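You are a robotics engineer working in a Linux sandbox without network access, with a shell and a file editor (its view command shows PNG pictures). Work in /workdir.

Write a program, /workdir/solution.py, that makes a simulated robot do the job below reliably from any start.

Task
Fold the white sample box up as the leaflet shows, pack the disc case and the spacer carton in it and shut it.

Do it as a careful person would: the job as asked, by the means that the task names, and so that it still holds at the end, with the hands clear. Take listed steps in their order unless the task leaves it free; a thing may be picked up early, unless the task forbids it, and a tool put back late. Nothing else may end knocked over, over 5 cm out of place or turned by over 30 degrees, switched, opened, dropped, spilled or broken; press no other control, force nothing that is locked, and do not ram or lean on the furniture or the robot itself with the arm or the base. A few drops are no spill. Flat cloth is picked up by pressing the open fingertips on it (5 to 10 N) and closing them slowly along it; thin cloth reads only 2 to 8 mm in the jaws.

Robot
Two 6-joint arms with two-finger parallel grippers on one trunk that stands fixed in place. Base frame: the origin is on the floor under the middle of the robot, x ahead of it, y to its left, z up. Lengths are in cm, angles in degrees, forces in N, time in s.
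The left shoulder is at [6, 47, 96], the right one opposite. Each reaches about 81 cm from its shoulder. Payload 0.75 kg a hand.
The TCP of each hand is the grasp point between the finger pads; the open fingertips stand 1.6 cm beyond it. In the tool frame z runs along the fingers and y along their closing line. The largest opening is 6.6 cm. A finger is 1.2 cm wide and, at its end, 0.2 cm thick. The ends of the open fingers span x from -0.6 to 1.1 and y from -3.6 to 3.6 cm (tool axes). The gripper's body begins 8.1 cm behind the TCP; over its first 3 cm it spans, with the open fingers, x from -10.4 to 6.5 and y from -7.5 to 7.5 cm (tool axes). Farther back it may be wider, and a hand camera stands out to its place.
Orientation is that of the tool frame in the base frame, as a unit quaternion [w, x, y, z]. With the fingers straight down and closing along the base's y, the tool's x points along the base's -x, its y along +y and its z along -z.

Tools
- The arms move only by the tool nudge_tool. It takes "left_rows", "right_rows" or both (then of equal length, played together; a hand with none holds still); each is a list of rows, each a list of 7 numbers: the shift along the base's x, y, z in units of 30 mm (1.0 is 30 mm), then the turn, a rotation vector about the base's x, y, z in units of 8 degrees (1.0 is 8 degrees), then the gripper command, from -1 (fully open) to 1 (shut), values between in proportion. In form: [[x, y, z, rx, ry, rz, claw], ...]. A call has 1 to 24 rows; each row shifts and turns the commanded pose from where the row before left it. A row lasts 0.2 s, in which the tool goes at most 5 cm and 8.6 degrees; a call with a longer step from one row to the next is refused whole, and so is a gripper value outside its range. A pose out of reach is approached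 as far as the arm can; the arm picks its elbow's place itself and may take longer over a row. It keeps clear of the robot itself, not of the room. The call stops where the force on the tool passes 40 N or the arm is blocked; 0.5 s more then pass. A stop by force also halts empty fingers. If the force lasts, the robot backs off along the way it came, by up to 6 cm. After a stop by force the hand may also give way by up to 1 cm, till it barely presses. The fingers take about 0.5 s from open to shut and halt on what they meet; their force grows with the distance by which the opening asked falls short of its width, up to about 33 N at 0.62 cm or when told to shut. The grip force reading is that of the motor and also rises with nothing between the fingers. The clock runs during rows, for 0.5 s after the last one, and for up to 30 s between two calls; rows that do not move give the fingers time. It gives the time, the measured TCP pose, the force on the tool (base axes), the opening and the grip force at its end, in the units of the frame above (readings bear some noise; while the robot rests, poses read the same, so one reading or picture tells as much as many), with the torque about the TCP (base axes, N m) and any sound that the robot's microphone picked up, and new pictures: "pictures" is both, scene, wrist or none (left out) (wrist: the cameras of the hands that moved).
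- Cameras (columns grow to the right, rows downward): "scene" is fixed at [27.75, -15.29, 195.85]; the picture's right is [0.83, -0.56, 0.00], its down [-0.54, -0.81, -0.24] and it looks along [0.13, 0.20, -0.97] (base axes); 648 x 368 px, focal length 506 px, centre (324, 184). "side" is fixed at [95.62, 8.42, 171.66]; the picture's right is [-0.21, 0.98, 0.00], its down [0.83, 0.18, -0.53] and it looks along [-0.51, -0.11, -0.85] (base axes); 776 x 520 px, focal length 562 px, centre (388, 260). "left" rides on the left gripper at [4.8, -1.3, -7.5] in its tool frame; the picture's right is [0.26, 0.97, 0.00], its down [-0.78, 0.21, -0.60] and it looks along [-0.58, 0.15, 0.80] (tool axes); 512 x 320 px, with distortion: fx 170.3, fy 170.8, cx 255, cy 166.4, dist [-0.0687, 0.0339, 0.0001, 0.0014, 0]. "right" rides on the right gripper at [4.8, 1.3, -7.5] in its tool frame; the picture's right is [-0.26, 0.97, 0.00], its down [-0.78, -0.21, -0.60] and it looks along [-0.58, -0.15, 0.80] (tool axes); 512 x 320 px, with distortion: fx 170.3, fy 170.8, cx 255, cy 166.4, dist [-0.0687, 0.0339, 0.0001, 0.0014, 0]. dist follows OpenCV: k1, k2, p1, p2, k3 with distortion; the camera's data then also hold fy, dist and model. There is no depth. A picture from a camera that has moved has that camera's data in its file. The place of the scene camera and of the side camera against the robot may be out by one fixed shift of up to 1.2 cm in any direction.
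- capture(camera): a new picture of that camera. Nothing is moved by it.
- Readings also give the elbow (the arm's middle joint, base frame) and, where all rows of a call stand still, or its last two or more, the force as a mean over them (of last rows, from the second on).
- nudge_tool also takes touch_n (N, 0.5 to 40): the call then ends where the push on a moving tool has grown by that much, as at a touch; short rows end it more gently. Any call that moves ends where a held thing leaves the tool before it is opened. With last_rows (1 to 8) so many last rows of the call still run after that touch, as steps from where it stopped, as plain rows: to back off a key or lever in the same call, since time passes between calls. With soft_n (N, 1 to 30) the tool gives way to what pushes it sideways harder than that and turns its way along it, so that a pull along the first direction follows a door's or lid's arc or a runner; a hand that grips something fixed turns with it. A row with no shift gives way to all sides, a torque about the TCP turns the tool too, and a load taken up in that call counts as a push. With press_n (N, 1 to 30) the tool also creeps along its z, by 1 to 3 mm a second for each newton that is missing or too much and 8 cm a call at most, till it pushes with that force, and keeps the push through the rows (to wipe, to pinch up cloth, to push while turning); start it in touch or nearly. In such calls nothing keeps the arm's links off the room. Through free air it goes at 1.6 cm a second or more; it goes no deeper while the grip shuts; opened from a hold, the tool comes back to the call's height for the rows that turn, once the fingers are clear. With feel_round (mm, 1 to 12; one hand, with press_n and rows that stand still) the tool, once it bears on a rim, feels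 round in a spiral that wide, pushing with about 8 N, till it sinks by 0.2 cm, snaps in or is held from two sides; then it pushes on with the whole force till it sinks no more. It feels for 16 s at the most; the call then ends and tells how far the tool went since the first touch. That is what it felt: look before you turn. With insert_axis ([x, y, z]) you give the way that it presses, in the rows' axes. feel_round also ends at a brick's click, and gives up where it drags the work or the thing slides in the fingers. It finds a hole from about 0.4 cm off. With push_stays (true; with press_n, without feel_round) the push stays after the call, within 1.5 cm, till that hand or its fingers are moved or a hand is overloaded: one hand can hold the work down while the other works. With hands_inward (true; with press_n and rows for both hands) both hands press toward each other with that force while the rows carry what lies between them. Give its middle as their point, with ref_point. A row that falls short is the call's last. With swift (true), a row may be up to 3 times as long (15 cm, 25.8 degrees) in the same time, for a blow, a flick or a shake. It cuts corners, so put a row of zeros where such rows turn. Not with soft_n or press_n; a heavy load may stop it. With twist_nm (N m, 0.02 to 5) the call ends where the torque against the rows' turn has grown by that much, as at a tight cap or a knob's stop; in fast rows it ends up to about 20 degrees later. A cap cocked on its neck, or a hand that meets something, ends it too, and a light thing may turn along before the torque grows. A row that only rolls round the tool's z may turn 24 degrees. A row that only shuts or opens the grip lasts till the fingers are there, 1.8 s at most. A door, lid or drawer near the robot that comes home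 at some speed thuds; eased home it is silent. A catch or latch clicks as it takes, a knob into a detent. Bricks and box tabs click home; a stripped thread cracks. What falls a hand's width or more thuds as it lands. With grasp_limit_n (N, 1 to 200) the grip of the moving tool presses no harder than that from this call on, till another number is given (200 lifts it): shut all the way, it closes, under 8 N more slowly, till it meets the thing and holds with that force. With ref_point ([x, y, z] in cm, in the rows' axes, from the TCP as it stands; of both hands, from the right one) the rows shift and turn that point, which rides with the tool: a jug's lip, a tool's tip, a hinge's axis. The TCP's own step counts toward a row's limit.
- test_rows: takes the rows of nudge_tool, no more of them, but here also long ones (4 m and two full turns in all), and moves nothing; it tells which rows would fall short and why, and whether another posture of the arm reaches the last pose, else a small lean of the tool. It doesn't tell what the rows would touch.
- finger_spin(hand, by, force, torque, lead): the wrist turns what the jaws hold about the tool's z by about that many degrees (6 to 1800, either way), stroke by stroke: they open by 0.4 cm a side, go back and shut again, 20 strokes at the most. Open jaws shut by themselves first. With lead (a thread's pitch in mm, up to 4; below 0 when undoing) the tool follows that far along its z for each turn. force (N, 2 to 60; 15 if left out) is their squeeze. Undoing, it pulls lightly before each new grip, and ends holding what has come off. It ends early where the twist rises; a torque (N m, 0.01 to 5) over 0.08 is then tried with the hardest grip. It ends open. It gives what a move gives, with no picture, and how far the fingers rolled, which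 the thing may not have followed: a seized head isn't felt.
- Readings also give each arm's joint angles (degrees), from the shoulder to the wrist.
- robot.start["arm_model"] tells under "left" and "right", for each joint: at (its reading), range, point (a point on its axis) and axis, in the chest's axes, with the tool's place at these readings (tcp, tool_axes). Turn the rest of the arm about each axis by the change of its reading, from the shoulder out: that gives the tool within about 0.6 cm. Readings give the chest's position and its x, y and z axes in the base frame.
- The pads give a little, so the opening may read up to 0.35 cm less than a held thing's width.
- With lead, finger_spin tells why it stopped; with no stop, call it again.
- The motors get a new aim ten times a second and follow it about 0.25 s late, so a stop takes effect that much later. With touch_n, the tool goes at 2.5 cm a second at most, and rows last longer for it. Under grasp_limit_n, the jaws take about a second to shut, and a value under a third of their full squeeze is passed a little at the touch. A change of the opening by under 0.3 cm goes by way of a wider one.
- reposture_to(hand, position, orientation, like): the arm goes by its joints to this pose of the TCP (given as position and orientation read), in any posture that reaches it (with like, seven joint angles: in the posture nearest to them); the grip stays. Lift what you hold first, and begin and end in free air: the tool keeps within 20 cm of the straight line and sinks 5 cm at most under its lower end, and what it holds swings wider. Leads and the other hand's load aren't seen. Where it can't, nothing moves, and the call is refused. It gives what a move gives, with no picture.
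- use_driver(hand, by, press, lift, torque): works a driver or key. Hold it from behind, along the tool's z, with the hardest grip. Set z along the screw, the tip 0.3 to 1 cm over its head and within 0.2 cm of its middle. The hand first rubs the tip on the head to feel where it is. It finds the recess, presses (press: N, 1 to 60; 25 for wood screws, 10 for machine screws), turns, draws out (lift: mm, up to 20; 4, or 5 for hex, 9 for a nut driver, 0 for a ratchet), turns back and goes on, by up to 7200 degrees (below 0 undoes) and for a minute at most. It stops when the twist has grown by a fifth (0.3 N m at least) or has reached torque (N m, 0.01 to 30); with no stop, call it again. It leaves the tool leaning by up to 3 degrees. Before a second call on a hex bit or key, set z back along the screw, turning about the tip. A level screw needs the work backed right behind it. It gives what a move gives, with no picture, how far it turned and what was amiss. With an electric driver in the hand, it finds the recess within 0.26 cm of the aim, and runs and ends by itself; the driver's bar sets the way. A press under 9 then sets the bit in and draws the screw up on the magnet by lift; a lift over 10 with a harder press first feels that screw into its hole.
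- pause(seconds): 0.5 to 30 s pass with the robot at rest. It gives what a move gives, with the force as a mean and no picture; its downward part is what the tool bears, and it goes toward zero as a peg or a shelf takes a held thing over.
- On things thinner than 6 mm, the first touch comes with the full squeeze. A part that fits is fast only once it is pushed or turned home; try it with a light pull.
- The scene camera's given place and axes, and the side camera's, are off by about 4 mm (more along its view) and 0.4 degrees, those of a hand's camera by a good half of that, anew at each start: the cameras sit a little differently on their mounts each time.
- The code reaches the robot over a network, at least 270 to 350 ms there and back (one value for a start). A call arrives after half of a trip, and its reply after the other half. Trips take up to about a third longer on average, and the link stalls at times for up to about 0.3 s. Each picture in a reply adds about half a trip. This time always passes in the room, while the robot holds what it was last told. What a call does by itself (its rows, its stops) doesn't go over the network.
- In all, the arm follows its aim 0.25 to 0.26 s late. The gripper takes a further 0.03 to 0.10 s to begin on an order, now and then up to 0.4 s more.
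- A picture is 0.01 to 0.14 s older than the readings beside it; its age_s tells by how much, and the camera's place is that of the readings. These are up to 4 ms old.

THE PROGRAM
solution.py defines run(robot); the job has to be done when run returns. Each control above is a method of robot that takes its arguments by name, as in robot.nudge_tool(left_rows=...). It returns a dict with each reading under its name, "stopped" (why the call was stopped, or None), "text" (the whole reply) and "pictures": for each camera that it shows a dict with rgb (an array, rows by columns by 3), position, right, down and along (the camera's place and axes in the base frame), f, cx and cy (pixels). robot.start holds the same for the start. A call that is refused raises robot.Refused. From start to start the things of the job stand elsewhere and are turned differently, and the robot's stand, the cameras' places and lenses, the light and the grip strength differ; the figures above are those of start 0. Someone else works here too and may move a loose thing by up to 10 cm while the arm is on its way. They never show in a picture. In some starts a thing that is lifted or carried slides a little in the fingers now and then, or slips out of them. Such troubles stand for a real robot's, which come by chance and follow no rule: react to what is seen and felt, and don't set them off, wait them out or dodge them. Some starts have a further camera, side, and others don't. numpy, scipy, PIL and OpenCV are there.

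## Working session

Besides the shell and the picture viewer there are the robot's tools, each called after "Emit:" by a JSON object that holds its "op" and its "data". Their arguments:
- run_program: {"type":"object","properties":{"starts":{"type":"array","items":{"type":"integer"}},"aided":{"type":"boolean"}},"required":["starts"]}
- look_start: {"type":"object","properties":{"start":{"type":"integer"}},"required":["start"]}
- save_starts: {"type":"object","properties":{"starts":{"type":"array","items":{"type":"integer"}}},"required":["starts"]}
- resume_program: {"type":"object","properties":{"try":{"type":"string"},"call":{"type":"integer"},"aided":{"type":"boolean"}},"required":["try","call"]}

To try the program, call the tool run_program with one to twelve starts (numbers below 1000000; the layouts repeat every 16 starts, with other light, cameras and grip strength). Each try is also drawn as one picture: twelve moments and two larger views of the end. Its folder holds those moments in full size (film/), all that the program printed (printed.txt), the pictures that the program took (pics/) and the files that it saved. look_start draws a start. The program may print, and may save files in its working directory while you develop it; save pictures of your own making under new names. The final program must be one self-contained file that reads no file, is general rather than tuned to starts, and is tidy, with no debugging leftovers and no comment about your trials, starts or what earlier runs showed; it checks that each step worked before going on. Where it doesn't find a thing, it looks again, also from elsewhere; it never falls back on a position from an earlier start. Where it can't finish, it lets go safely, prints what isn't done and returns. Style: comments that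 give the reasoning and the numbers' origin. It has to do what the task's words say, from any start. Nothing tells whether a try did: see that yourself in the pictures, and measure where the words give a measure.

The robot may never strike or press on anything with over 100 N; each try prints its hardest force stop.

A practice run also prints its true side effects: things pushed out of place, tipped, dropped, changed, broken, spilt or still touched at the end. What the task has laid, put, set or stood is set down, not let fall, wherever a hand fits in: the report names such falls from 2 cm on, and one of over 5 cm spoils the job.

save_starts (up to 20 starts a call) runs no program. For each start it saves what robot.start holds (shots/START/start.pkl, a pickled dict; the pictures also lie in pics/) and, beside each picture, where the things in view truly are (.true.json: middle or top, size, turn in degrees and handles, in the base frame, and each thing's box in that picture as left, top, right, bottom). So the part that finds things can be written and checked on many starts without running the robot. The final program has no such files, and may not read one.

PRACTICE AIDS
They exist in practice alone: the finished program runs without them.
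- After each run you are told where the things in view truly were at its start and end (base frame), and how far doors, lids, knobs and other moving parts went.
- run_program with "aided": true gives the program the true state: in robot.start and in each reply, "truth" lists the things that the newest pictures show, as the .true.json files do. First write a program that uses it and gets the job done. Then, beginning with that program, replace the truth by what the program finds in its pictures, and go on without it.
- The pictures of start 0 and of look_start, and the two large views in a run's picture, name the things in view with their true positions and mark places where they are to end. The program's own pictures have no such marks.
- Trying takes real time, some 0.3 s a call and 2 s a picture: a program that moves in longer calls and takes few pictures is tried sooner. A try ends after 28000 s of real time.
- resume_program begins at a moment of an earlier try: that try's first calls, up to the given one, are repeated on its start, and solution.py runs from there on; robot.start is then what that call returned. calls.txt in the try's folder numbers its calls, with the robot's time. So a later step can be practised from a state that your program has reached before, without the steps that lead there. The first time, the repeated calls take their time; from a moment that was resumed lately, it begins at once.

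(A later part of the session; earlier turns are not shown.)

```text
truly, at the start (base frame, cm): white sample box middle [38.5, 22.9, 74.1], turned 52.0 degrees; disc case middle [60.9, -16.0, 75.1], turned -143.0 degrees; white sample box inside top [38.4, 23.0, 74.3], turned 52.0 degrees; spacer carton middle [50.0, -6.8, 75.1], turned -16.0 degrees; white sample box back wall middle [29.3, 30.1, 74.1], turned to -0.0 degrees (shut 90.0, open 0.0); white sample box right side middle [45.7, 32.1, 74.1], turned to 0.0 degrees (shut 90.0, open 0.0); white sample box right back ear middle [36.5, 39.3, 74.1], turned to 0.0 degrees (shut 90.0, open 0.0); white sample box left side middle [31.3, 13.7, 74.1], turned to 0.0 degrees (shut 90.0, open 0.0); white sample box left back ear middle [22.1, 20.9, 74.1], turned to 0.0 degrees (shut 90.0, open 0.0); white sample box front wall middle [47.7, 15.7, 74.1], turned to -0.0 degrees (shut 90.0, open 0.0); white sample box lid middle [20.4, 37.1, 74.1], turned to 0.0 degrees (shut 90.0, open 0.0); white sample box wall top middle [50.0, 13.9, 74.1], turned to -0.0 degrees (shut 90.0, open 0.0); white sample box right front ear middle [55.0, 24.9, 74.1], turned to -0.0 degrees (shut 90.0, open 0.0); leaflet middle [61.9, 37.4, 87.3], turned -58.0 degrees; white sample box left front ear middle [40.5, 6.5, 74.1], turned to -0.0 degrees (shut 90.0, open 0.0); white sample box right lid wing middle [26.8, 45.7, 74.1], turned to 0.0 degrees (shut 90.0, open 0.0)
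truly, at the end (base frame, cm): white sample box middle [42.4, 0.2, 74.1], turned 11.0 degrees; disc case middle [41.4, 4.3, 75.4], turned -170.0 degrees; white sample box inside top [42.4, 0.3, 74.3], turned 11.0 degrees; spacer carton middle [43.2, -2.5, 75.4], turned 12.0 degrees; leaflet middle [62.3, 37.6, 87.3], turned -57.0 degrees; white sample box left front ear middle [38.0, -9.7, 76.7], turned to 89.6 degrees (shut 90.0, open 0.0); white sample box left back ear middle [34.5, 7.6, 76.7], turned to 89.5 degrees (shut 90.0, open 0.0); white sample box back wall middle [40.6, 9.3, 76.7], turned to 87.7 degrees (shut 90.0, open 0.0); white sample box wall top middle [44.1, -8.5, 79.3], turned to 90.1 degrees (shut 90.0, open 0.0)
truly, parts that move: white sample box back wall turns from 90 (shut) to 0 (open) degrees: -0 at the start, -1.9 to 90.5 on the way, 87.7 at the end; white sample box right side turns from 90 (shut) to 0 (open) degrees: 0 at the start, 0 to 162.4 on the way, 90.3 at the end; white sample box right back ear turns from 90 (shut) to 0 (open) degrees: 0 at the start, -78.5 to 153.1 on the way, 89.5 at the end; white sample box left side turns from 90 (shut) to 0 (open) degrees: 0 at the start, 0 to 161.9 on the way, 89.6 at the end; white sample box left back ear turns from 90 (shut) to 0 (open) degrees: 0 at the start, -76.9 to 157.7 on the way, 89.5 at the end; white sample box front wall turns from 90 (shut) to 0 (open) degrees: -0 at the start, -0.3 to 90.6 on the way, 89.4 at the end; white sample box lid turns from 90 (shut) to 0 (open) degrees: 0 at the start, -1.6 to 94.5 on the way, 94.5 at the end; white sample box wall top turns from 90 (shut) to 0 (open) degrees: -0 at the start, -0.8 to 94 on the way, 90.1 at the end
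ls 132 rs 155 [40,-1,15] lbe 31 rbe 24 lfe 22 rfe 21 inner 128 raise 21 [36,3,22] front 69 tuck 88 [43,0,9] lw 107 rw 125 STOP@1039 [45,0,12] lw 29 back 19 dc 31 [42,0,11] sc 41 lid 43
   #1214 seen 88 93 0.9 gap 6.60 g0 F [-0.  3. -1.] miss [-0.    0.29 -0.19] back=88 RS=90 RBE=90 LS=90 LBE=90 front=89 lid=94 top=90 RFE=90 LFE=90 RW=95 tuck=85 LW=91 inner=89 box 42.4 0.2 0

start 163: the program ran to its end; ended at 2564 s after 1282 calls; force stops 1, the hardest at 40 N; side effects: none; picture: runs/086_start163/film.png
truly, at the start (base frame, cm): white sample box middle [39.3, 9.7, 74.1], turned 65.0 degrees; disc case middle [58.9, -6.4, 75.1], turned -101.0 degrees; white sample box inside top [39.1, 9.8, 74.3], turned 65.0 degrees; spacer carton middle [66.6, 15.8, 75.1], turned -91.0 degrees; white sample box left side middle [34.4, -0.9, 74.1], turned to 0.0 degrees (shut 90.0, open 0.0); white sample box left back ear middle [23.8, 3.9, 74.1], turned to 0.0 degrees (shut 90.0, open 0.0); white sample box back wall middle [28.6, 14.6, 74.1], turned to -0.0 degrees (shut 90.0, open 0.0); white sample box right back ear middle [33.5, 25.2, 74.1], turned to 0.0 degrees (shut 90.0, open 0.0); white sample box left front ear middle [45.1, -5.8, 74.1], turned to -0.0 degrees (shut 90.0, open 0.0); white sample box lid middle [18.4, 19.3, 74.1], turned to 0.0 degrees (shut 90.0, open 0.0); white sample box right side middle [44.1, 20.4, 74.1], turned to 0.0 degrees (shut 90.0, open 0.0); white sample box right lid wing middle [22.6, 29.1, 74.1], turned to 0.0 degrees (shut 90.0, open 0.0); white sample box left lid wing middle [13.7, 9.7, 74.1], turned to 0.0 degrees (shut 90.0, open 0.0); white sample box front wall middle [49.9, 4.8, 74.1], turned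 to -0.0 degrees (shut 90.0, open 0.0); white sample box wall top middle [52.6, 3.6, 74.1], turned to -0.0 degrees (shut 90.0, open 0.0); white sample box right front ear middle [54.8, 15.5, 74.1], turned to -0.0 degrees (shut 90.0, open 0.0)
truly, at the end (base frame, cm): white sample box middle [44.8, 3.2, 74.1], turned 18.0 degrees; disc case middle [43.5, 7.7, 75.4], turned -167.0 degrees; white sample box inside top [44.7, 3.4, 74.3], turned 18.0 degrees; spacer carton middle [45.5, 0.5, 75.4], turned 18.0 degrees; leaflet middle [42.1, 51.7, 87.3], turned -33.0 degrees; white sample box left back ear middle [36.1, 9.7, 76.7], turned to 89.5 degrees (shut 90.0, open 0.0); white sample box back wall middle [42.0, 12.0, 76.7], turned to 88.7 degrees (shut 90.0, open 0.0); white sample box right back ear middle [48.1, 13.5, 76.7], turned to 89.6 degrees (shut 90.0, open 0.0)
truly, parts that move: white sample box left side turns from 90 (shut) to 0 (open) degrees: 0 at the start, 0 to 161.7 on the way, 89.5 at the end; white sample box left back ear turns from 90 (shut) to 0 (open) degrees: 0 at the start, -76.1 to 155.5 on the way, 89.5 at the end; white sample box back wall turns from 90 (shut) to 0 (open) degrees: -0 at the start, -1.7 to 90.5 on the way, 88.7 at the end; white sample box right back ear turns from 90 (shut) to 0 (open) degrees: 0 at the start, -77.6 to 157.6 on the way, 89.6 at the end; white sample box left front ear turns from 90 (shut) to 0 (open) degrees: -0 at the start, -75.7 to 156.6 on the way, 89.6 at the end; white sample box lid turns from 90 (shut) to 0 (open) degrees: 0 at the start, -1.3 to 93.5 on the way, 93.5 at the end; white sample box right side turns from 90 (shut) to 0 (open) degrees: 0 at the start, 0 to 162.1 on the way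, 90.6 at the end; white sample box right lid wing turns from 90 (shut) to 0 (open) degrees: 0 at the start, 0 to 161.2 on the way, 95.9 at the end
ls 165 rs 137 [39,-1,13] lbe 33 rbe 22 lfe 19 rfe 26 inner 138 raise 22 [38,4,27] front 73 tuck 107 [45,-1,21] lw 115 rw 126 STOP@1072 [47,-1,23] lw 28 back 22 dc 40 [44,3,17] sc 62 lid 44
   #1280 seen 88 94 0.9 gap 6.57 g0 F [-0.  1. -2.] miss [-0.26 -0.03 -0.29] LS=90 LBE=90 back=89 RBE=90 LFE=90 lid=94 RS=91 RW=96 LW=90 front=89 top=90 RFE=90 inner=89 tuck=86 box 44.8 3.2 0

start 164: the program ran to its end; ended at 2638 s after 1310 calls; force stops 2, the hardest at 45 N; side effects: none; picture: runs/086_start164/film.png
truly, at the start (base frame, cm): white sample box middle [34.4, 11.7, 74.1], turned 44.0 degrees; disc case middle [64.9, 14.3, 75.1], turned -39.0 degrees; white sample box inside top [34.2, 11.8, 74.3], turned 44.0 degrees; spacer carton middle [52.7, -9.4, 75.1], turned 98.0 degrees; leaflet middle [47.5, 41.8, 87.3], turned -54.0 degrees; white sample box left front ear middle [34.2, -4.9, 74.1], turned to -0.0 degrees (shut 90.0, open 0.0); white sample box left side middle [26.0, 3.5, 74.1], turned to 0.0 degrees (shut 90.0, open 0.0); white sample box wall top middle [44.6, 1.3, 74.1], turned to -0.0 degrees (shut 90.0, open 0.0); white sample box front wall middle [42.6, 3.4, 74.1], turned to -0.0 degrees (shut 90.0, open 0.0); white sample box inner wall middle [46.6, -0.7, 74.1], turned to -0.0 degrees (shut 90.0, open 0.0); white sample box right back ear middle [34.5, 28.3, 74.1], turned to 0.0 degrees (shut 90.0, open 0.0); white sample box right side middle [42.7, 19.9, 74.1], turned to 0.0 degrees (shut 90.0, open 0.0); white sample box right lid wing middle [25.7, 35.8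, 74.1], turned to 0.0 degrees (shut 90.0, open 0.0); white sample box back wall middle [26.1, 20.1, 74.1], turned to -0.0 degrees (shut 90.0, open 0.0); white sample box right front ear middle [50.9, 11.5, 74.1], turned to -0.0 degrees (shut 90.0, open 0.0); white sample box left back ear middle [17.8, 11.9, 74.1], turned to 0.0 degrees (shut 90.0, open 0.0)
truly, at the end (base frame, cm): white sample box middle [48.2, 2.9, 74.1], turned 27.0 degrees; disc case middle [46.5, 6.8, 75.4], turned -155.0 degrees; white sample box inside top [48.1, 3.1, 74.3], turned 27.0 degrees; spacer carton middle [49.4, 0.4, 75.4], turned 27.0 degrees; leaflet middle [47.5, 41.8, 87.3], turned -54.0 degrees; white sample box back wall middle [44.1, 11.2, 76.7], turned to 87.7 degrees (shut 90.0, open 0.0); white sample box left back ear middle [38.6, 8.0, 76.7], turned to 89.5 degrees (shut 90.0, open 0.0)
truly, parts that move: white sample box left front ear turns from 90 (shut) to 0 (open) degrees: -0 at the start, -76.7 to 153.5 on the way, 89.6 at the end; white sample box left side turns from 90 (shut) to 0 (open) degrees: 0 at the start, 0 to 162 on the way, 89.6 at the end; white sample box wall top turns from 90 (shut) to 0 (open) degrees: -0 at the start, -0.1 to 88.4 on the way, 85.5 at the end; white sample box front wall turns from 90 (shut) to 0 (open) degrees: -0 at the start, -0.3 to 90.6 on the way, 89.5 at the end; white sample box inner wall turns from 90 (shut) to 0 (open) degrees: -0 at the start, -0 to 155 on the way, 93.7 at the end; white sample box right back ear turns from 90 (shut) to 0 (open) degrees: 0 at the start, -73.9 to 158.6 on the way, 89.5 at the end; white sample box right side turns from 90 (shut) to 0 (open) degrees: 0 at the start, 0 to 161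 on the way, 90.7 at the end; white sample box right lid wing turns from 90 (shut) to 0 (open) degrees: 0 at the start, 0 to 160.8 on the way, 90.4 at the end
ls 184 [41,-11,12] rs 155 [41,-10,19] lbe 36 rbe 20 lfe 25 rfe 21 inner 128 raise 16 [37,-1,25] front 68 tuck 141 [51,3,58] lw 119 rw 111 STOP@1114 lw 14 back 29 dc 32 sc 30 [49,4,27] STOP@1300 lid 1
==== #1309 lid
```

```bash
cd /workdir; for s in $(seq 153 164); do grep -E "^   #[0-9]+ STOP" runs/086_start$s/out.txt | grep -v "knocked back" | sed -E "s/ [0-9.]+ gap [0-9.]+ g[0-9]+ F.*//; s/\(the readings.*//; s/^ */$s /" | cut -c1-130; done; dev/step 086_start157 lid 'back|lid' 60 | grep -E "seen|STOP|pressed" | sed -E 's/ gap.*miss \[[^]]*\]//' | head -12;  dev/step 086_start164 lid 'back|lid' 60 | grep -E "seen|STOP|pressed" | sed -E 's/ gap.*miss \[[^]]*\]//' | head -12; grep -h "measured left back ear.*tuck" runs/086_*/out.txt | sed -E 's/ guess [0-9]+ seen//g; s/ true /\//g; s/left /L/g; s/right /R/g; s/back ear//g; s/ box off.*//' | awk 'NR%2' | cut -c1-160 | head -14
```

```text
153 #650 STOP the front wall's tabs have not clicked home
154 #409 STOP a pose is out of the right arm's reach
154 #1314 STOP no hand reaches the spacer carton
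156 #133 STOP the box cannot be brought to where a hand reaches the right side
157 #1103 STOP the lid has not stayed shut
157 #1134 STOP the box is not to be seen
157 #1164 STOP the box is not to be seen
157 #1194 STOP the box is not to be seen
157 #1224 STOP the box is not to be seen
157 #1254 STOP the box is not to be seen
157 #1284 STOP the box is not to be seen
157 #1314 STOP the box is not to be seen
159 #490 STOP the left side would not stay folded
160 #772 STOP stopped in row 3 (left hand): the force on the tool passed its limit at 43 N 
161 #420 STOP a pose is out of the right arm's reach
161 #450 STOP a pose is out of the right arm's reach
161 #1170 STOP no hand reaches the spacer carton
161 #1181 STOP no hand reaches the spacer carton
164 #1300 STOP the lid has not stayed shut
 #1095 pressed 0.0 back=88 lid=94 box 35.2 -1.6 0
 #1098 seen 88 92 0.9 back=88 lid=94 box 35.2 -1.6 0
 #1101 seen 88 92 0.9 back=88 lid=94 box 35.2 -1.6 0
 #1103 seen 8 -10 0.7 back=88 lid=94 box 35.2 -1.6 0
 #1103 STOP the lid has not stayed shut 0.0 back=88 lid=94 box 35.2 -1.6 0
 #1104 seen 88 91 0.9 back=88 lid=94 box 35.2 -1.6 0
 #1106 seen 88 91 0.9 back=88 lid=94 box 35.2 -1.6 0
 #1108 seen 1 -2 0.6 back=88 lid=94 box 35.2 -1.6 0
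 #1134 STOP the box is not to be seen 1.0 back=88 lid=94 box 35.2 -1.6 0
 #1135 seen 88 91 0.9 back=88 lid=94 box 35.2 -1.6 0
 #1136 seen 88 92 0.9 back=88 lid=94 box 35.2 -1.6 0
 #1138 seen 2 -2 0.6 back=88 lid=94 box 35.2 -1.6 0
#1247 measured left side guess 89 seen 82.9+-0.6 true 88.9; fit 0.83 105 box off [0.75 0.38] 0.1
 #1291 pressed 0.0 back=88 lid=94 box 48.2 2.9 0
 #1294 seen 88 95 0.8 back=88 lid=94 box 48.2 2.9 0
 #1298 seen 87 90 0.8 back=88 lid=94 box 48.2 2.9 0
 #1300 seen -8 -4 0.6 back=88 lid=94 box 48.2 2.9 0
 #1300 STOP the lid has not stayed shut 0.0 back=88 lid=94 box 48.2 2.9 0
 #1302 seen 90 92 0.7 back=88 lid=94 box 48.2 2.9 0
 #1304 seen 88 95 0.8 back=88 lid=94 box 48.2 2.9 0
 #1306 seen 87 95 0.8 back=88 lid=94 box 48.2 2.9 0
#1065 measured L 89.5+-1.3/88.1; R 90.1+-1.0/88.5; tuck 83.9+-3.0/83.0; Lwing 65.0+-0.8/96.6; Rwing 98.6+-1.2/98.6; fit 0.93 246
#1159 measured L 88.9+-1.3/88.0; R 89.8+-1.0/88.4; tuck 82.6+-3.5/83.0; Lwing 63.9+-0.8/97.7; Rwing 98.3+-1.2/98.5; fit 0.93 242
#1233 measured L 89.4+-1.3/88.0; R 90.1+-1.0/88.4; tuck 82.6+-3.3/82.9; Lwing 64.4+-0.8/97.8; Rwing 98.4+-1.2/98.5; fit 0.93 251
#1313 measured L 89.4+-1.3/88.0; R 89.8+-1.0/88.4; tuck 82.7+-3.0/82.9; Lwing 64.8+-0.8/97.8; Rwing 96.6+-1.2/98.4; fit 0.94 248
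#1264 measured L 88.9+-1.9/87.1; R 87.9+-1.0/85.5; tuck 80.4+-1.6/81.8; Lwing 93.7+-1.0/94.8; Rwing 95.5+-1.5/96.2; fit 0.94 215
#992 measured L 80.1+-1.4/78.3; R 80.8+-1.2/76.7; tuck 77.5+-2.7/78.4; Lwing 95.6+-1.2/97.2; Rwing 95.2+-1.4/95.1; fit 0.89 227
#990 measured L 90.0+-1.3/88.5; R 83.4+-1.2/79.1; tuck 82.6+-4.0/82.7; Lwing 95.0+-1.4/95.4; Rwing 93.5+-1.4/95.3; fit 0.86 189
#1495 measured L 89.7+-2.0/88.8; R 88.0+-0.9/86.6; tuck 78.5+-1.7/79.3; Lwing 93.6+-1.1/95.2; Rwing 93.1+-1.6/93.3; fit 0.91 210
#1351 measured L 90.0+-1.6/88.6; R 81.7+-1.0/79.4; tuck 84.2+-3.2/82.4; Lwing 64.1+-0.8/98.0; Rwing 96.0+-1.2/96.5; fit 0.96 248
#1410 measured L 90.9+-1.6/88.6; R 81.6+-1.0/79.4; tuck 81.8+-3.0/82.4; Lwing 95.9+-1.3/98.0; Rwing 95.7+-1.2/96.5; fit 0.91 225
#1039 measured L 89.8+-1.4/87.3; R 88.4+-1.2/86.1; tuck 82.9+-3.3/82.2; Lwing 63.5+-0.8/95.2; Rwing 93.7+-1.3/96.0; fit 0.93 244
#1072 measured L 88.9+-1.4/88.0; R 90.2+-1.0/88.7; tuck 78.8+-2.4/79.8; Lwing 64.8+-0.8/95.7; Rwing 95.0+-1.5/96.4; fit 0.97 226
#1114 measured L 87.8+-1.9/86.2; R 90.3+-1.0/88.4; tuck 78.5+-2.2/79.4; Lwing 63.9+-0.9/96.7; Rwing 95.2+-1.6/96.2; fit 0.93 194
```

```bash
cd /workdir; ls; ls src dev bak; wc -l src/*; cat src/j_pack.py
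```

```text
bak
dev
pics
runs
shots
solution.py
src
start0
bak:
src_0432
src_0453
src_0600
src_0717
src_0810
src_1030
src_1055
src_1136

dev:
a.png
b.png
ba.py
build.sh
common.py
devlib.py
dry.py
e.py
e_full.py
err.pkl
fake.py
fit.py
fit2.py
fit3.py
fit4.py
flat.py
geom.py
head.py
kin.py
last
last.sh
lib0.py
m0.png
m1.png
m2.png
mkset.py
mont.py
o.txt
one
probe.py
ratchet.py
rect.py
rect2.py
rock.py
set062.pkl
sh
show.sh
step
stops.py
strokes.py
t1.py
t10.py
t11.py
t12.py
t13.py
t14.py
t15.py
t16.py
t17.py
t18.py
t19.py
t2.py
t20.py
t21.py
t22.py
t22.sh
t23.py
t24.py
t3.py
t4.py
t5.py
t6.py
t7.py
t8.py
t9.py
tips.py
trial.py
views.pkl
vis0.py

src:
a_base.py
b_arm.py
c_box.py
d_vision.py
e_rig.py
f_plan.py
g_ways.py
h_find.py
i_fold.py
j_pack.py
k_job.py
    63 src/a_base.py
   176 src/b_arm.py
   129 src/c_box.py
   374 src/d_vision.py
   116 src/e_rig.py
   177 src/f_plan.py
   306 src/g_ways.py
   341 src/h_find.py
   439 src/i_fold.py
   289 src/j_pack.py
   118 src/k_job.py
  2528 total

# ---------------------------------------------------------------- packing

# Grips, as the hand's lean, its distance from the item's middle and its roll. Only the upright ones fit
# between the box's walls; the others reach up to 9 cm farther.
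UPRIGHT = [(lean, 0, 0) for lean in (0, 10, -10, 18, -18, 25, -25, 30)]
EASY, PACKING = grasp_role(UPRIGHT[:-1], {}), grasp_role(UPRIGHT, {})
FETCHING = grasp_role([(lean, off, roll) for lean in (0, 14, -14, 26, -26, 38, -38, -46) for off in (0, 2, 3.8)
                       for roll in (0, -10, 10) if abs(lean) > 20 or not off], {})
# States of back wall and lid before the lid is swung over: flat, sunk, raised, and bent at the wrong hinge.
LID_AJAR = [(0, 0), (12, 1), (LID_LOW, 1), (3, 23), (16, 26)]
# And after that: sprung back, leaning on a finger, standing on its tuck, and shut.
LID_OVER = [(40, 25), (52, 50), (74, 50), (80, 64), (89, 91)]


class Packer(Folder):
    """The steps that fill the box and shut it."""

    def __init__(self, robot):
        super().__init__(robot)
        self.todo[-1:-1] = [item.name for item in self.items]
        self.stowed = set()
        self.carried = None
        self.swung = False      # whether the lid has been swung over

    def raise_back(self):
        """Lifts the lid by a wing, so that it stays ajar and a finger gets under its end later."""
        if self.lid_rise() < 8:
            self.check({**dict.fromkeys(EARS[:2] + LID_FLAPS, 80), "tuck": 66})
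        hand, settings = self.brace("back" if self.loose else "back, packed")
        start = self.lid_rise()
        self.approach(hand, *lid_pinch(settings, start, 5), 3.5)
        self.go(hand, lid_pinch(settings, start), (None, None, 0), (), (), (), grasp_limit_n=14)
        self.note("pinched", hand, 0)
        if not 0.05 < self.arms[hand].gap < 0.6:
            raise Stopped("the fingers missed the %s" % settings[0])
        for totals in np.split(np.linspace(start, LID_UP, 18), 3):
            self.go(hand, *(lid_pinch(settings, total) for total in totals), step=1)
            self.note("lid", hand, totals[-1])
        self.call("pause", seconds=3)
        self.go(hand, *(lid_pinch(settings, total) for total in np.linspace(LID_UP, 38, 8)), (None, None, 3), (), lid_pinch(settings, 38, 5), step=1.5)
        self.see(hand, LID, LID_AJAR)
        self.let_go(HANDS[hand == "left"])
        angles = self.tracker.angles()
        if angles["back"] < 12 < angles["lid"]:     # the lid has bent instead: an ear that leans outward blocks the wall
            self.check(dict.fromkeys(EARS[:2], 87))
        if self.lid_rise() < 14:
            raise Stopped("the back wall has not stayed up")

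    def lid_rise(self):
        """The angle under which the lid's end is seen from the foot of the back wall."""
        M, t = fold(self.tracker.angles())["lid"]
        _, y, z = M @ PANELS["tuck"][1] + t - PANELS["back"][1]
        return max(0.0, np.degrees(np.arctan2(z, y)))

    def see_lid(self):
        """The scene camera hardly tells the lid's two hinges apart, so a hand's camera has the last word."""
        states = LID_AJAR + LID_OVER * self.swung
        self.see_from_afar(LID, states)
        self.see(self.overlook(), LID, states)

    def grasps(self, item, hand, role, ground=None, least=0.0):
        """For each grip with which this hand reaches the item, the cost and the settings."""
        (B, c), found = self.tracker.box(), {}
        walls = standing(self.tracker.angles()) @ B.T + c
        for index, cost, balls in zip(*self.options(hand, role, ground or item.ground(), least, [item.name])):
            if (cdist(balls[-1], walls).min(1, initial=99) > RADII).all():
                found.setdefault(role.settings[index][0], (cost, role.settings[index]))
        return found

    def rim(self, item, ground):
        return border(item.size / 2, 2) @ ground[0].T + ground[1]

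    def fits(self, item, ground):
        """Whether an item can lie there, on the table and with room for the fingers."""
        rim, placed = self.rim(item, ground), self.tracker.placed()
        blank = np.vstack([marks(placed)[0][::3], *(R @ vec(*PANELS[name][3].mean(0), 0) + t for name, (R, t) in placed.items())])
        return (self.table.distance(rim).max() < -1 and self.clearance(rim + EZ, 0, [item.name]) > 2
                and cdist(rim[:, :2], blank[:, :2]).min() > 2.8)

    def aside(self, item, ground):
        """How far an item would lie from the blank if that lay where both hands reach it best."""
        lid = np.sign(self.tracker.box()[0][1, 1])
        return Solid.block((28, 56, 50), vec(42, 7 * lid, TABLE)).distance(self.rim(item, ground)).min()

    def find_stowage(self, item):
        """Hand, settings there and here, and the place that is most out of the way."""
        options = {hand: self.grasps(item, hand, FETCHING) for hand in HANDS}
        hands, far = [hand for hand in HANDS if options[hand]], 8 if "front" in self.todo else 0
        grounds = [(rot(EZ, yaw), c) for c in self.on_table(2, -3) for yaw in range(0, 180, 15)
                   if any(np.linalg.norm(c - self.arms[hand].shoulder) < 72 for hand in hands)]
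        for ground in sorted(grounds, key=lambda g: 0.05 * np.linalg.norm(g[1] - item.c) - min(far, self.aside(item, g))):
            for hand in hands:
                if self.grasps(item, hand, EASY, ground, 1.0) and self.fits(item, ground):
                    there = self.grasps(item, hand, FETCHING, ground, 0.5)
                    grips = sorted(there.keys() & options[hand].keys(), key=lambda g: there[g][0] + options[hand][g][0])
                    if grips:
                        return hand, options[hand][grips[0]][1], there[grips[0]][1], ground
        return None

    def find_rake(self, item):
        """The hand and its way for the shortest pull after which the item can be gripped."""
        B, c = item.ground()
        for pull in (4, 7, 10, 13):
            for out in (EY, -EY, EX, -EX):
                end = B, c - pull * B @ out
                if self.fits(item, end) and any(self.grasps(item, hand, FETCHING, end, 1.0) for hand in HANDS):
                    plan = self.plan([rake_role(item.size, out)], (B, c), ignore=[item.name])
                    if plan:
                        return plan[0]
        return None

    def clear(self, items):
        """Moves one of these items to where it is out of the way and easy to pick, or at least
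        rakes it to where it can be gripped."""
        for item in items:
            stowage = self.find_stowage(item)
            if stowage:
                hand, here, there, ground = stowage
                self.pick(hand, item, here)
                self.place(hand, item, there, lambda: ground, 4)
                return self.stowed.add(item.name)
        for item in items:
            rake = self.find_rake(item)
            if rake:
                return self.rake(item, *rake)
        raise Failed("no hand reaches the %s" % items[0].name)

    def reach(self, hand, item, p, R, opening):
        """Takes a hand to a pose given in the item's frame, and corrects it by its own camera."""
        def pose():
            B, c = item.ground()
            return B @ p + c, B @ R

        if np.linalg.norm(self.arms[hand].pose()[0] - pose()[0]) > 3:
            self.park(HANDS[hand == "left"])
            self.travel(hand, *pose(), opening)
        self.settle(hand, *pose())
        self.locate(hand, item)

    def rake(self, item, hand, settings):
        p, R, out = settings
        self.reach(hand, item, p + 3 * EZ, R, 0.0)
        B, c = item.ground()
        p, out = B @ p + c, B @ out
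        self.settle(hand, p + EZ, B @ R)
        self.move(hand, (p,), (None, None, None, -8 * EZ), (p - 4.5 * out, None, None, -8 * EZ - 2 * out),
                  (None, None, None, 0 * EZ), (p - 4.2 * out + 4 * EZ,), step=0.5)
        self.park(hand)
        self.seek_item(item)

    def pick(self, hand, item, settings):
        arm = self.arms[hand]

        def pose(lift):
            (B, c), (p, R) = item.ground(), grasp_pose(settings, lift)
            return B @ p + c, B @ R

        for lift in (4, 2.3):
            self.reach(hand, item, *grasp_pose(settings, lift), OPEN)
        self.settle(hand, *pose(2.3))
        self.move(hand, pose(0), step=0.7)
        self.note("down", hand, 0)
        self.move(hand, (None, None, item.size[1] - 1), (), (), (), (), grasp_limit_n=25)
        self.note("gripped", hand, 0)
        if abs(arm.gap - item.size[1]) > 0.5:
            raise Stopped("the fingers missed the %s" % item.name)
        item.attach(arm)
        origin = item.ground()
        self.carried = hand, item, settings, lambda: origin, 4      # how to put it back
        self.solids.pop(item.name, None)
        self.move(hand, pose(3), step=1)

    def place(self, hand, item, settings, ground, height):
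        """Sets a held item down from that height. ground tells the axes and the point on which
        it is to lie; the item may have slid in the fingers, so it is looked at first."""
        arm = self.arms[hand]

        def pose(lift, off=0):
            (B, c), (p, R) = ground(), grasp_pose(settings, lift)
            return B @ p + c - off, B @ R

        self.travel(hand, *pose(height))
        for _ in range(2):
            self.settle(hand, *pose(height))
            view = self.watch(hand)
        item.follow(arm)
        share = item.fit(view, np.r_[0.6, 0.6, 0.4, np.radians((5, 5, 5))])
        self.note("in hand %.2f" % share, hand, 0)
        off = (item.c - arm.pose()[0] + pose(0)[0] - ground()[1]) * [1, 1, 0]
        item.attach(arm)
        self.settle(hand, *pose(height, off))
        self.move(hand, pose(0.7, off), step=1)
        arm.held, self.carried = np.zeros((0, 3)), None
        self.move(hand, pose(0, off), (None, None, None, -5 * EZ), step=0.3)
        self.note("set", hand, 0)
        self.move(hand, (None, None, item.size[1] + 0.8, 0 * EZ), (), (), pose(3, off), pose(height + 0.5, off), step=1.2)
        item.R, item.c = ground()[0], ground()[1] + item.size[2] / 2 * EZ
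        self.locate(hand, item)

    def pack(self, item):
        for _ in range(10):
            options = {hand: self.grasps(item, hand, PACKING) for hand in HANDS}
            if any(options.values()):
                break
            self.clear([item] + [other for other in self.loose if other is not item and other.name not in self.stowed])
        else:
            raise Failed("no hand reaches the %s" % item.name)
        hand = min(HANDS, key=lambda h: min(options[h].values(), default=(np.inf,))[0])
        self.roles[item.name] = [grasp_role(options[hand], self.tracker.angles(), item.spot, 6.3, [hand])]
        (hand, settings), = self.choose(item.name)
        self.pick(hand, item, options[hand][settings[0]][1])
        self.place(hand, item, settings, lambda: (self.tracker.box()[0], self.world(item.spot)[0]), 6.3)
        if np.linalg.norm(item.ground()[1] - self.world(item.spot)[0]) > 1.5:
            raise Stopped("the %s lies amiss" % item.name)
        self.loose.remove(item)
        del self.solids[item.name]

    def shut(self):
        """One hand steadies the box while the other one swings the lid over. The first hand then
        guides the tuck in behind the front wall."""
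        if self.is_shut():
            return
        if self.lid_rise() < 12:
            self.redo(["back"], "the back wall has sunk")
        bent = self.tracker.angles()["lid"] > 12
        hand, settings = self.brace("lid, bent" if bent else "lid")
        helper = HANDS[hand == "left"]
        self.swing(hand, settings, bent)
        self.tuck_in(hand, settings, helper)
        self.let_go(helper)
        self.let_go(hand)
        self.see_lid()
        if not self.is_shut():
            raise Stopped("the lid has not stayed shut")

    def swing(self, hand, settings, bent):
        """If the lid's hinge passes 55 degrees before the back wall stands, the wings run into the ears."""
        arm, total = self.arms[hand], np.clip(self.lid_rise() - 3, 10, 76)
        self.approach(hand, *lid_push(settings, total, 2, 8 * (total < 60)))
        self.go(hand, lid_push(settings, total, 2))
        self.swung = True
        if bent:
            self.go(hand, *(lid_push(settings, t) for t in np.arange(total, 80, 3)), *(lid_touch(settings, 52, 46, a) for a in (12, 2)), step=1.2)
            self.note("low", hand, 52)
            self.push(hand, [lid_touch(settings, back, 46, 2) for back in (62, 72, 82, 90, 90)], 5)
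            legs = [[(*lid_touch(settings, 90, 48, 5), 0 * EZ)], [lid_push(settings, 143)]]
        else:
            legs = [[lid_push(settings, t) for t in totals] for totals in (np.arange(total, 129, 3), (132, 136), (140, 143))]
        for leg in legs:
            self.go(hand, *leg, step=1.2)
            self.note("over", hand, 143)
            if np.linalg.norm(arm.pose()[0] - arm.target()[0]) > 1.5:
                raise Stopped("the lid has jammed")

    def tuck_in(self, hand, settings, helper):
        """The tuck's end passes the top of the front wall when the lid has turned by 165 degrees.
        Until then the helping hand keeps it pushed in. If the lid still comes to stand on it,
        2 cm too high, that is tried again before the lid can spring back."""
        arm, spot, (B, c) = self.arms[hand], self.arms[helper].target(), self.tracker.box()
        x, R = ((spot[0] - c) @ B)[0], B.T @ spot[1]

        def tucking(y, z=7.2):
            return vec(x, y - 0.48 * abs(R[1, 0]), z), R, 0.0

        self.go(helper, (None, None, None, 0 * EZ), tucking(-9), tucking(-11.5), step=1)
        self.go(hand, *(lid_push(settings, t) for t in (148, 153, 158, 162)), step=0.6)
        for farther in (0, 0.3, 0.6):
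            self.note("hover", hand, 162)
            self.go(helper, tucking(-9.8), step=0.5)
            self.settle(helper, within=0.2)
            self.push(helper, [tucking(y + farther) for y in (-8.6, -8, -7.5, -7.5)], 5)
            self.go(hand, lid_push(settings, 165), step=0.3)
            self.push(helper, [tucking(farther - 7.7, 6.6)], 5)
            self.go(hand, lid_push(settings, 171.5 + 3 * farther), step=0.3)
            self.note("in", hand, 171.5)
            self.go(helper, (*tucking(-11.5, 6.8), 0 * EZ), step=1)
            self.go(hand, lid_push(settings, 180), (None, None, None, -10 * EZ), (), step=0.4)
            self.note("pressed", hand, 0)
            if arm.pose()[0][2] < arm.target()[0][2] + 1:
                break
            self.go(hand, (None, None, None, 0 * EZ), lid_push(settings, 159), lid_push(settings, 162), step=0.6)

    def is_shut(self):
        """The lid is seen to lie level, and the spacer's colour does not show under it."""
        if sum(self.tracker.angles()[hinge] for hinge in LID) < 170:
            return False
        self.park(*HANDS)
        return not self.items[-1].spot_in(self.picture("scene"), places_round(self.tracker.box()[1], 20, 1), 1)
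```

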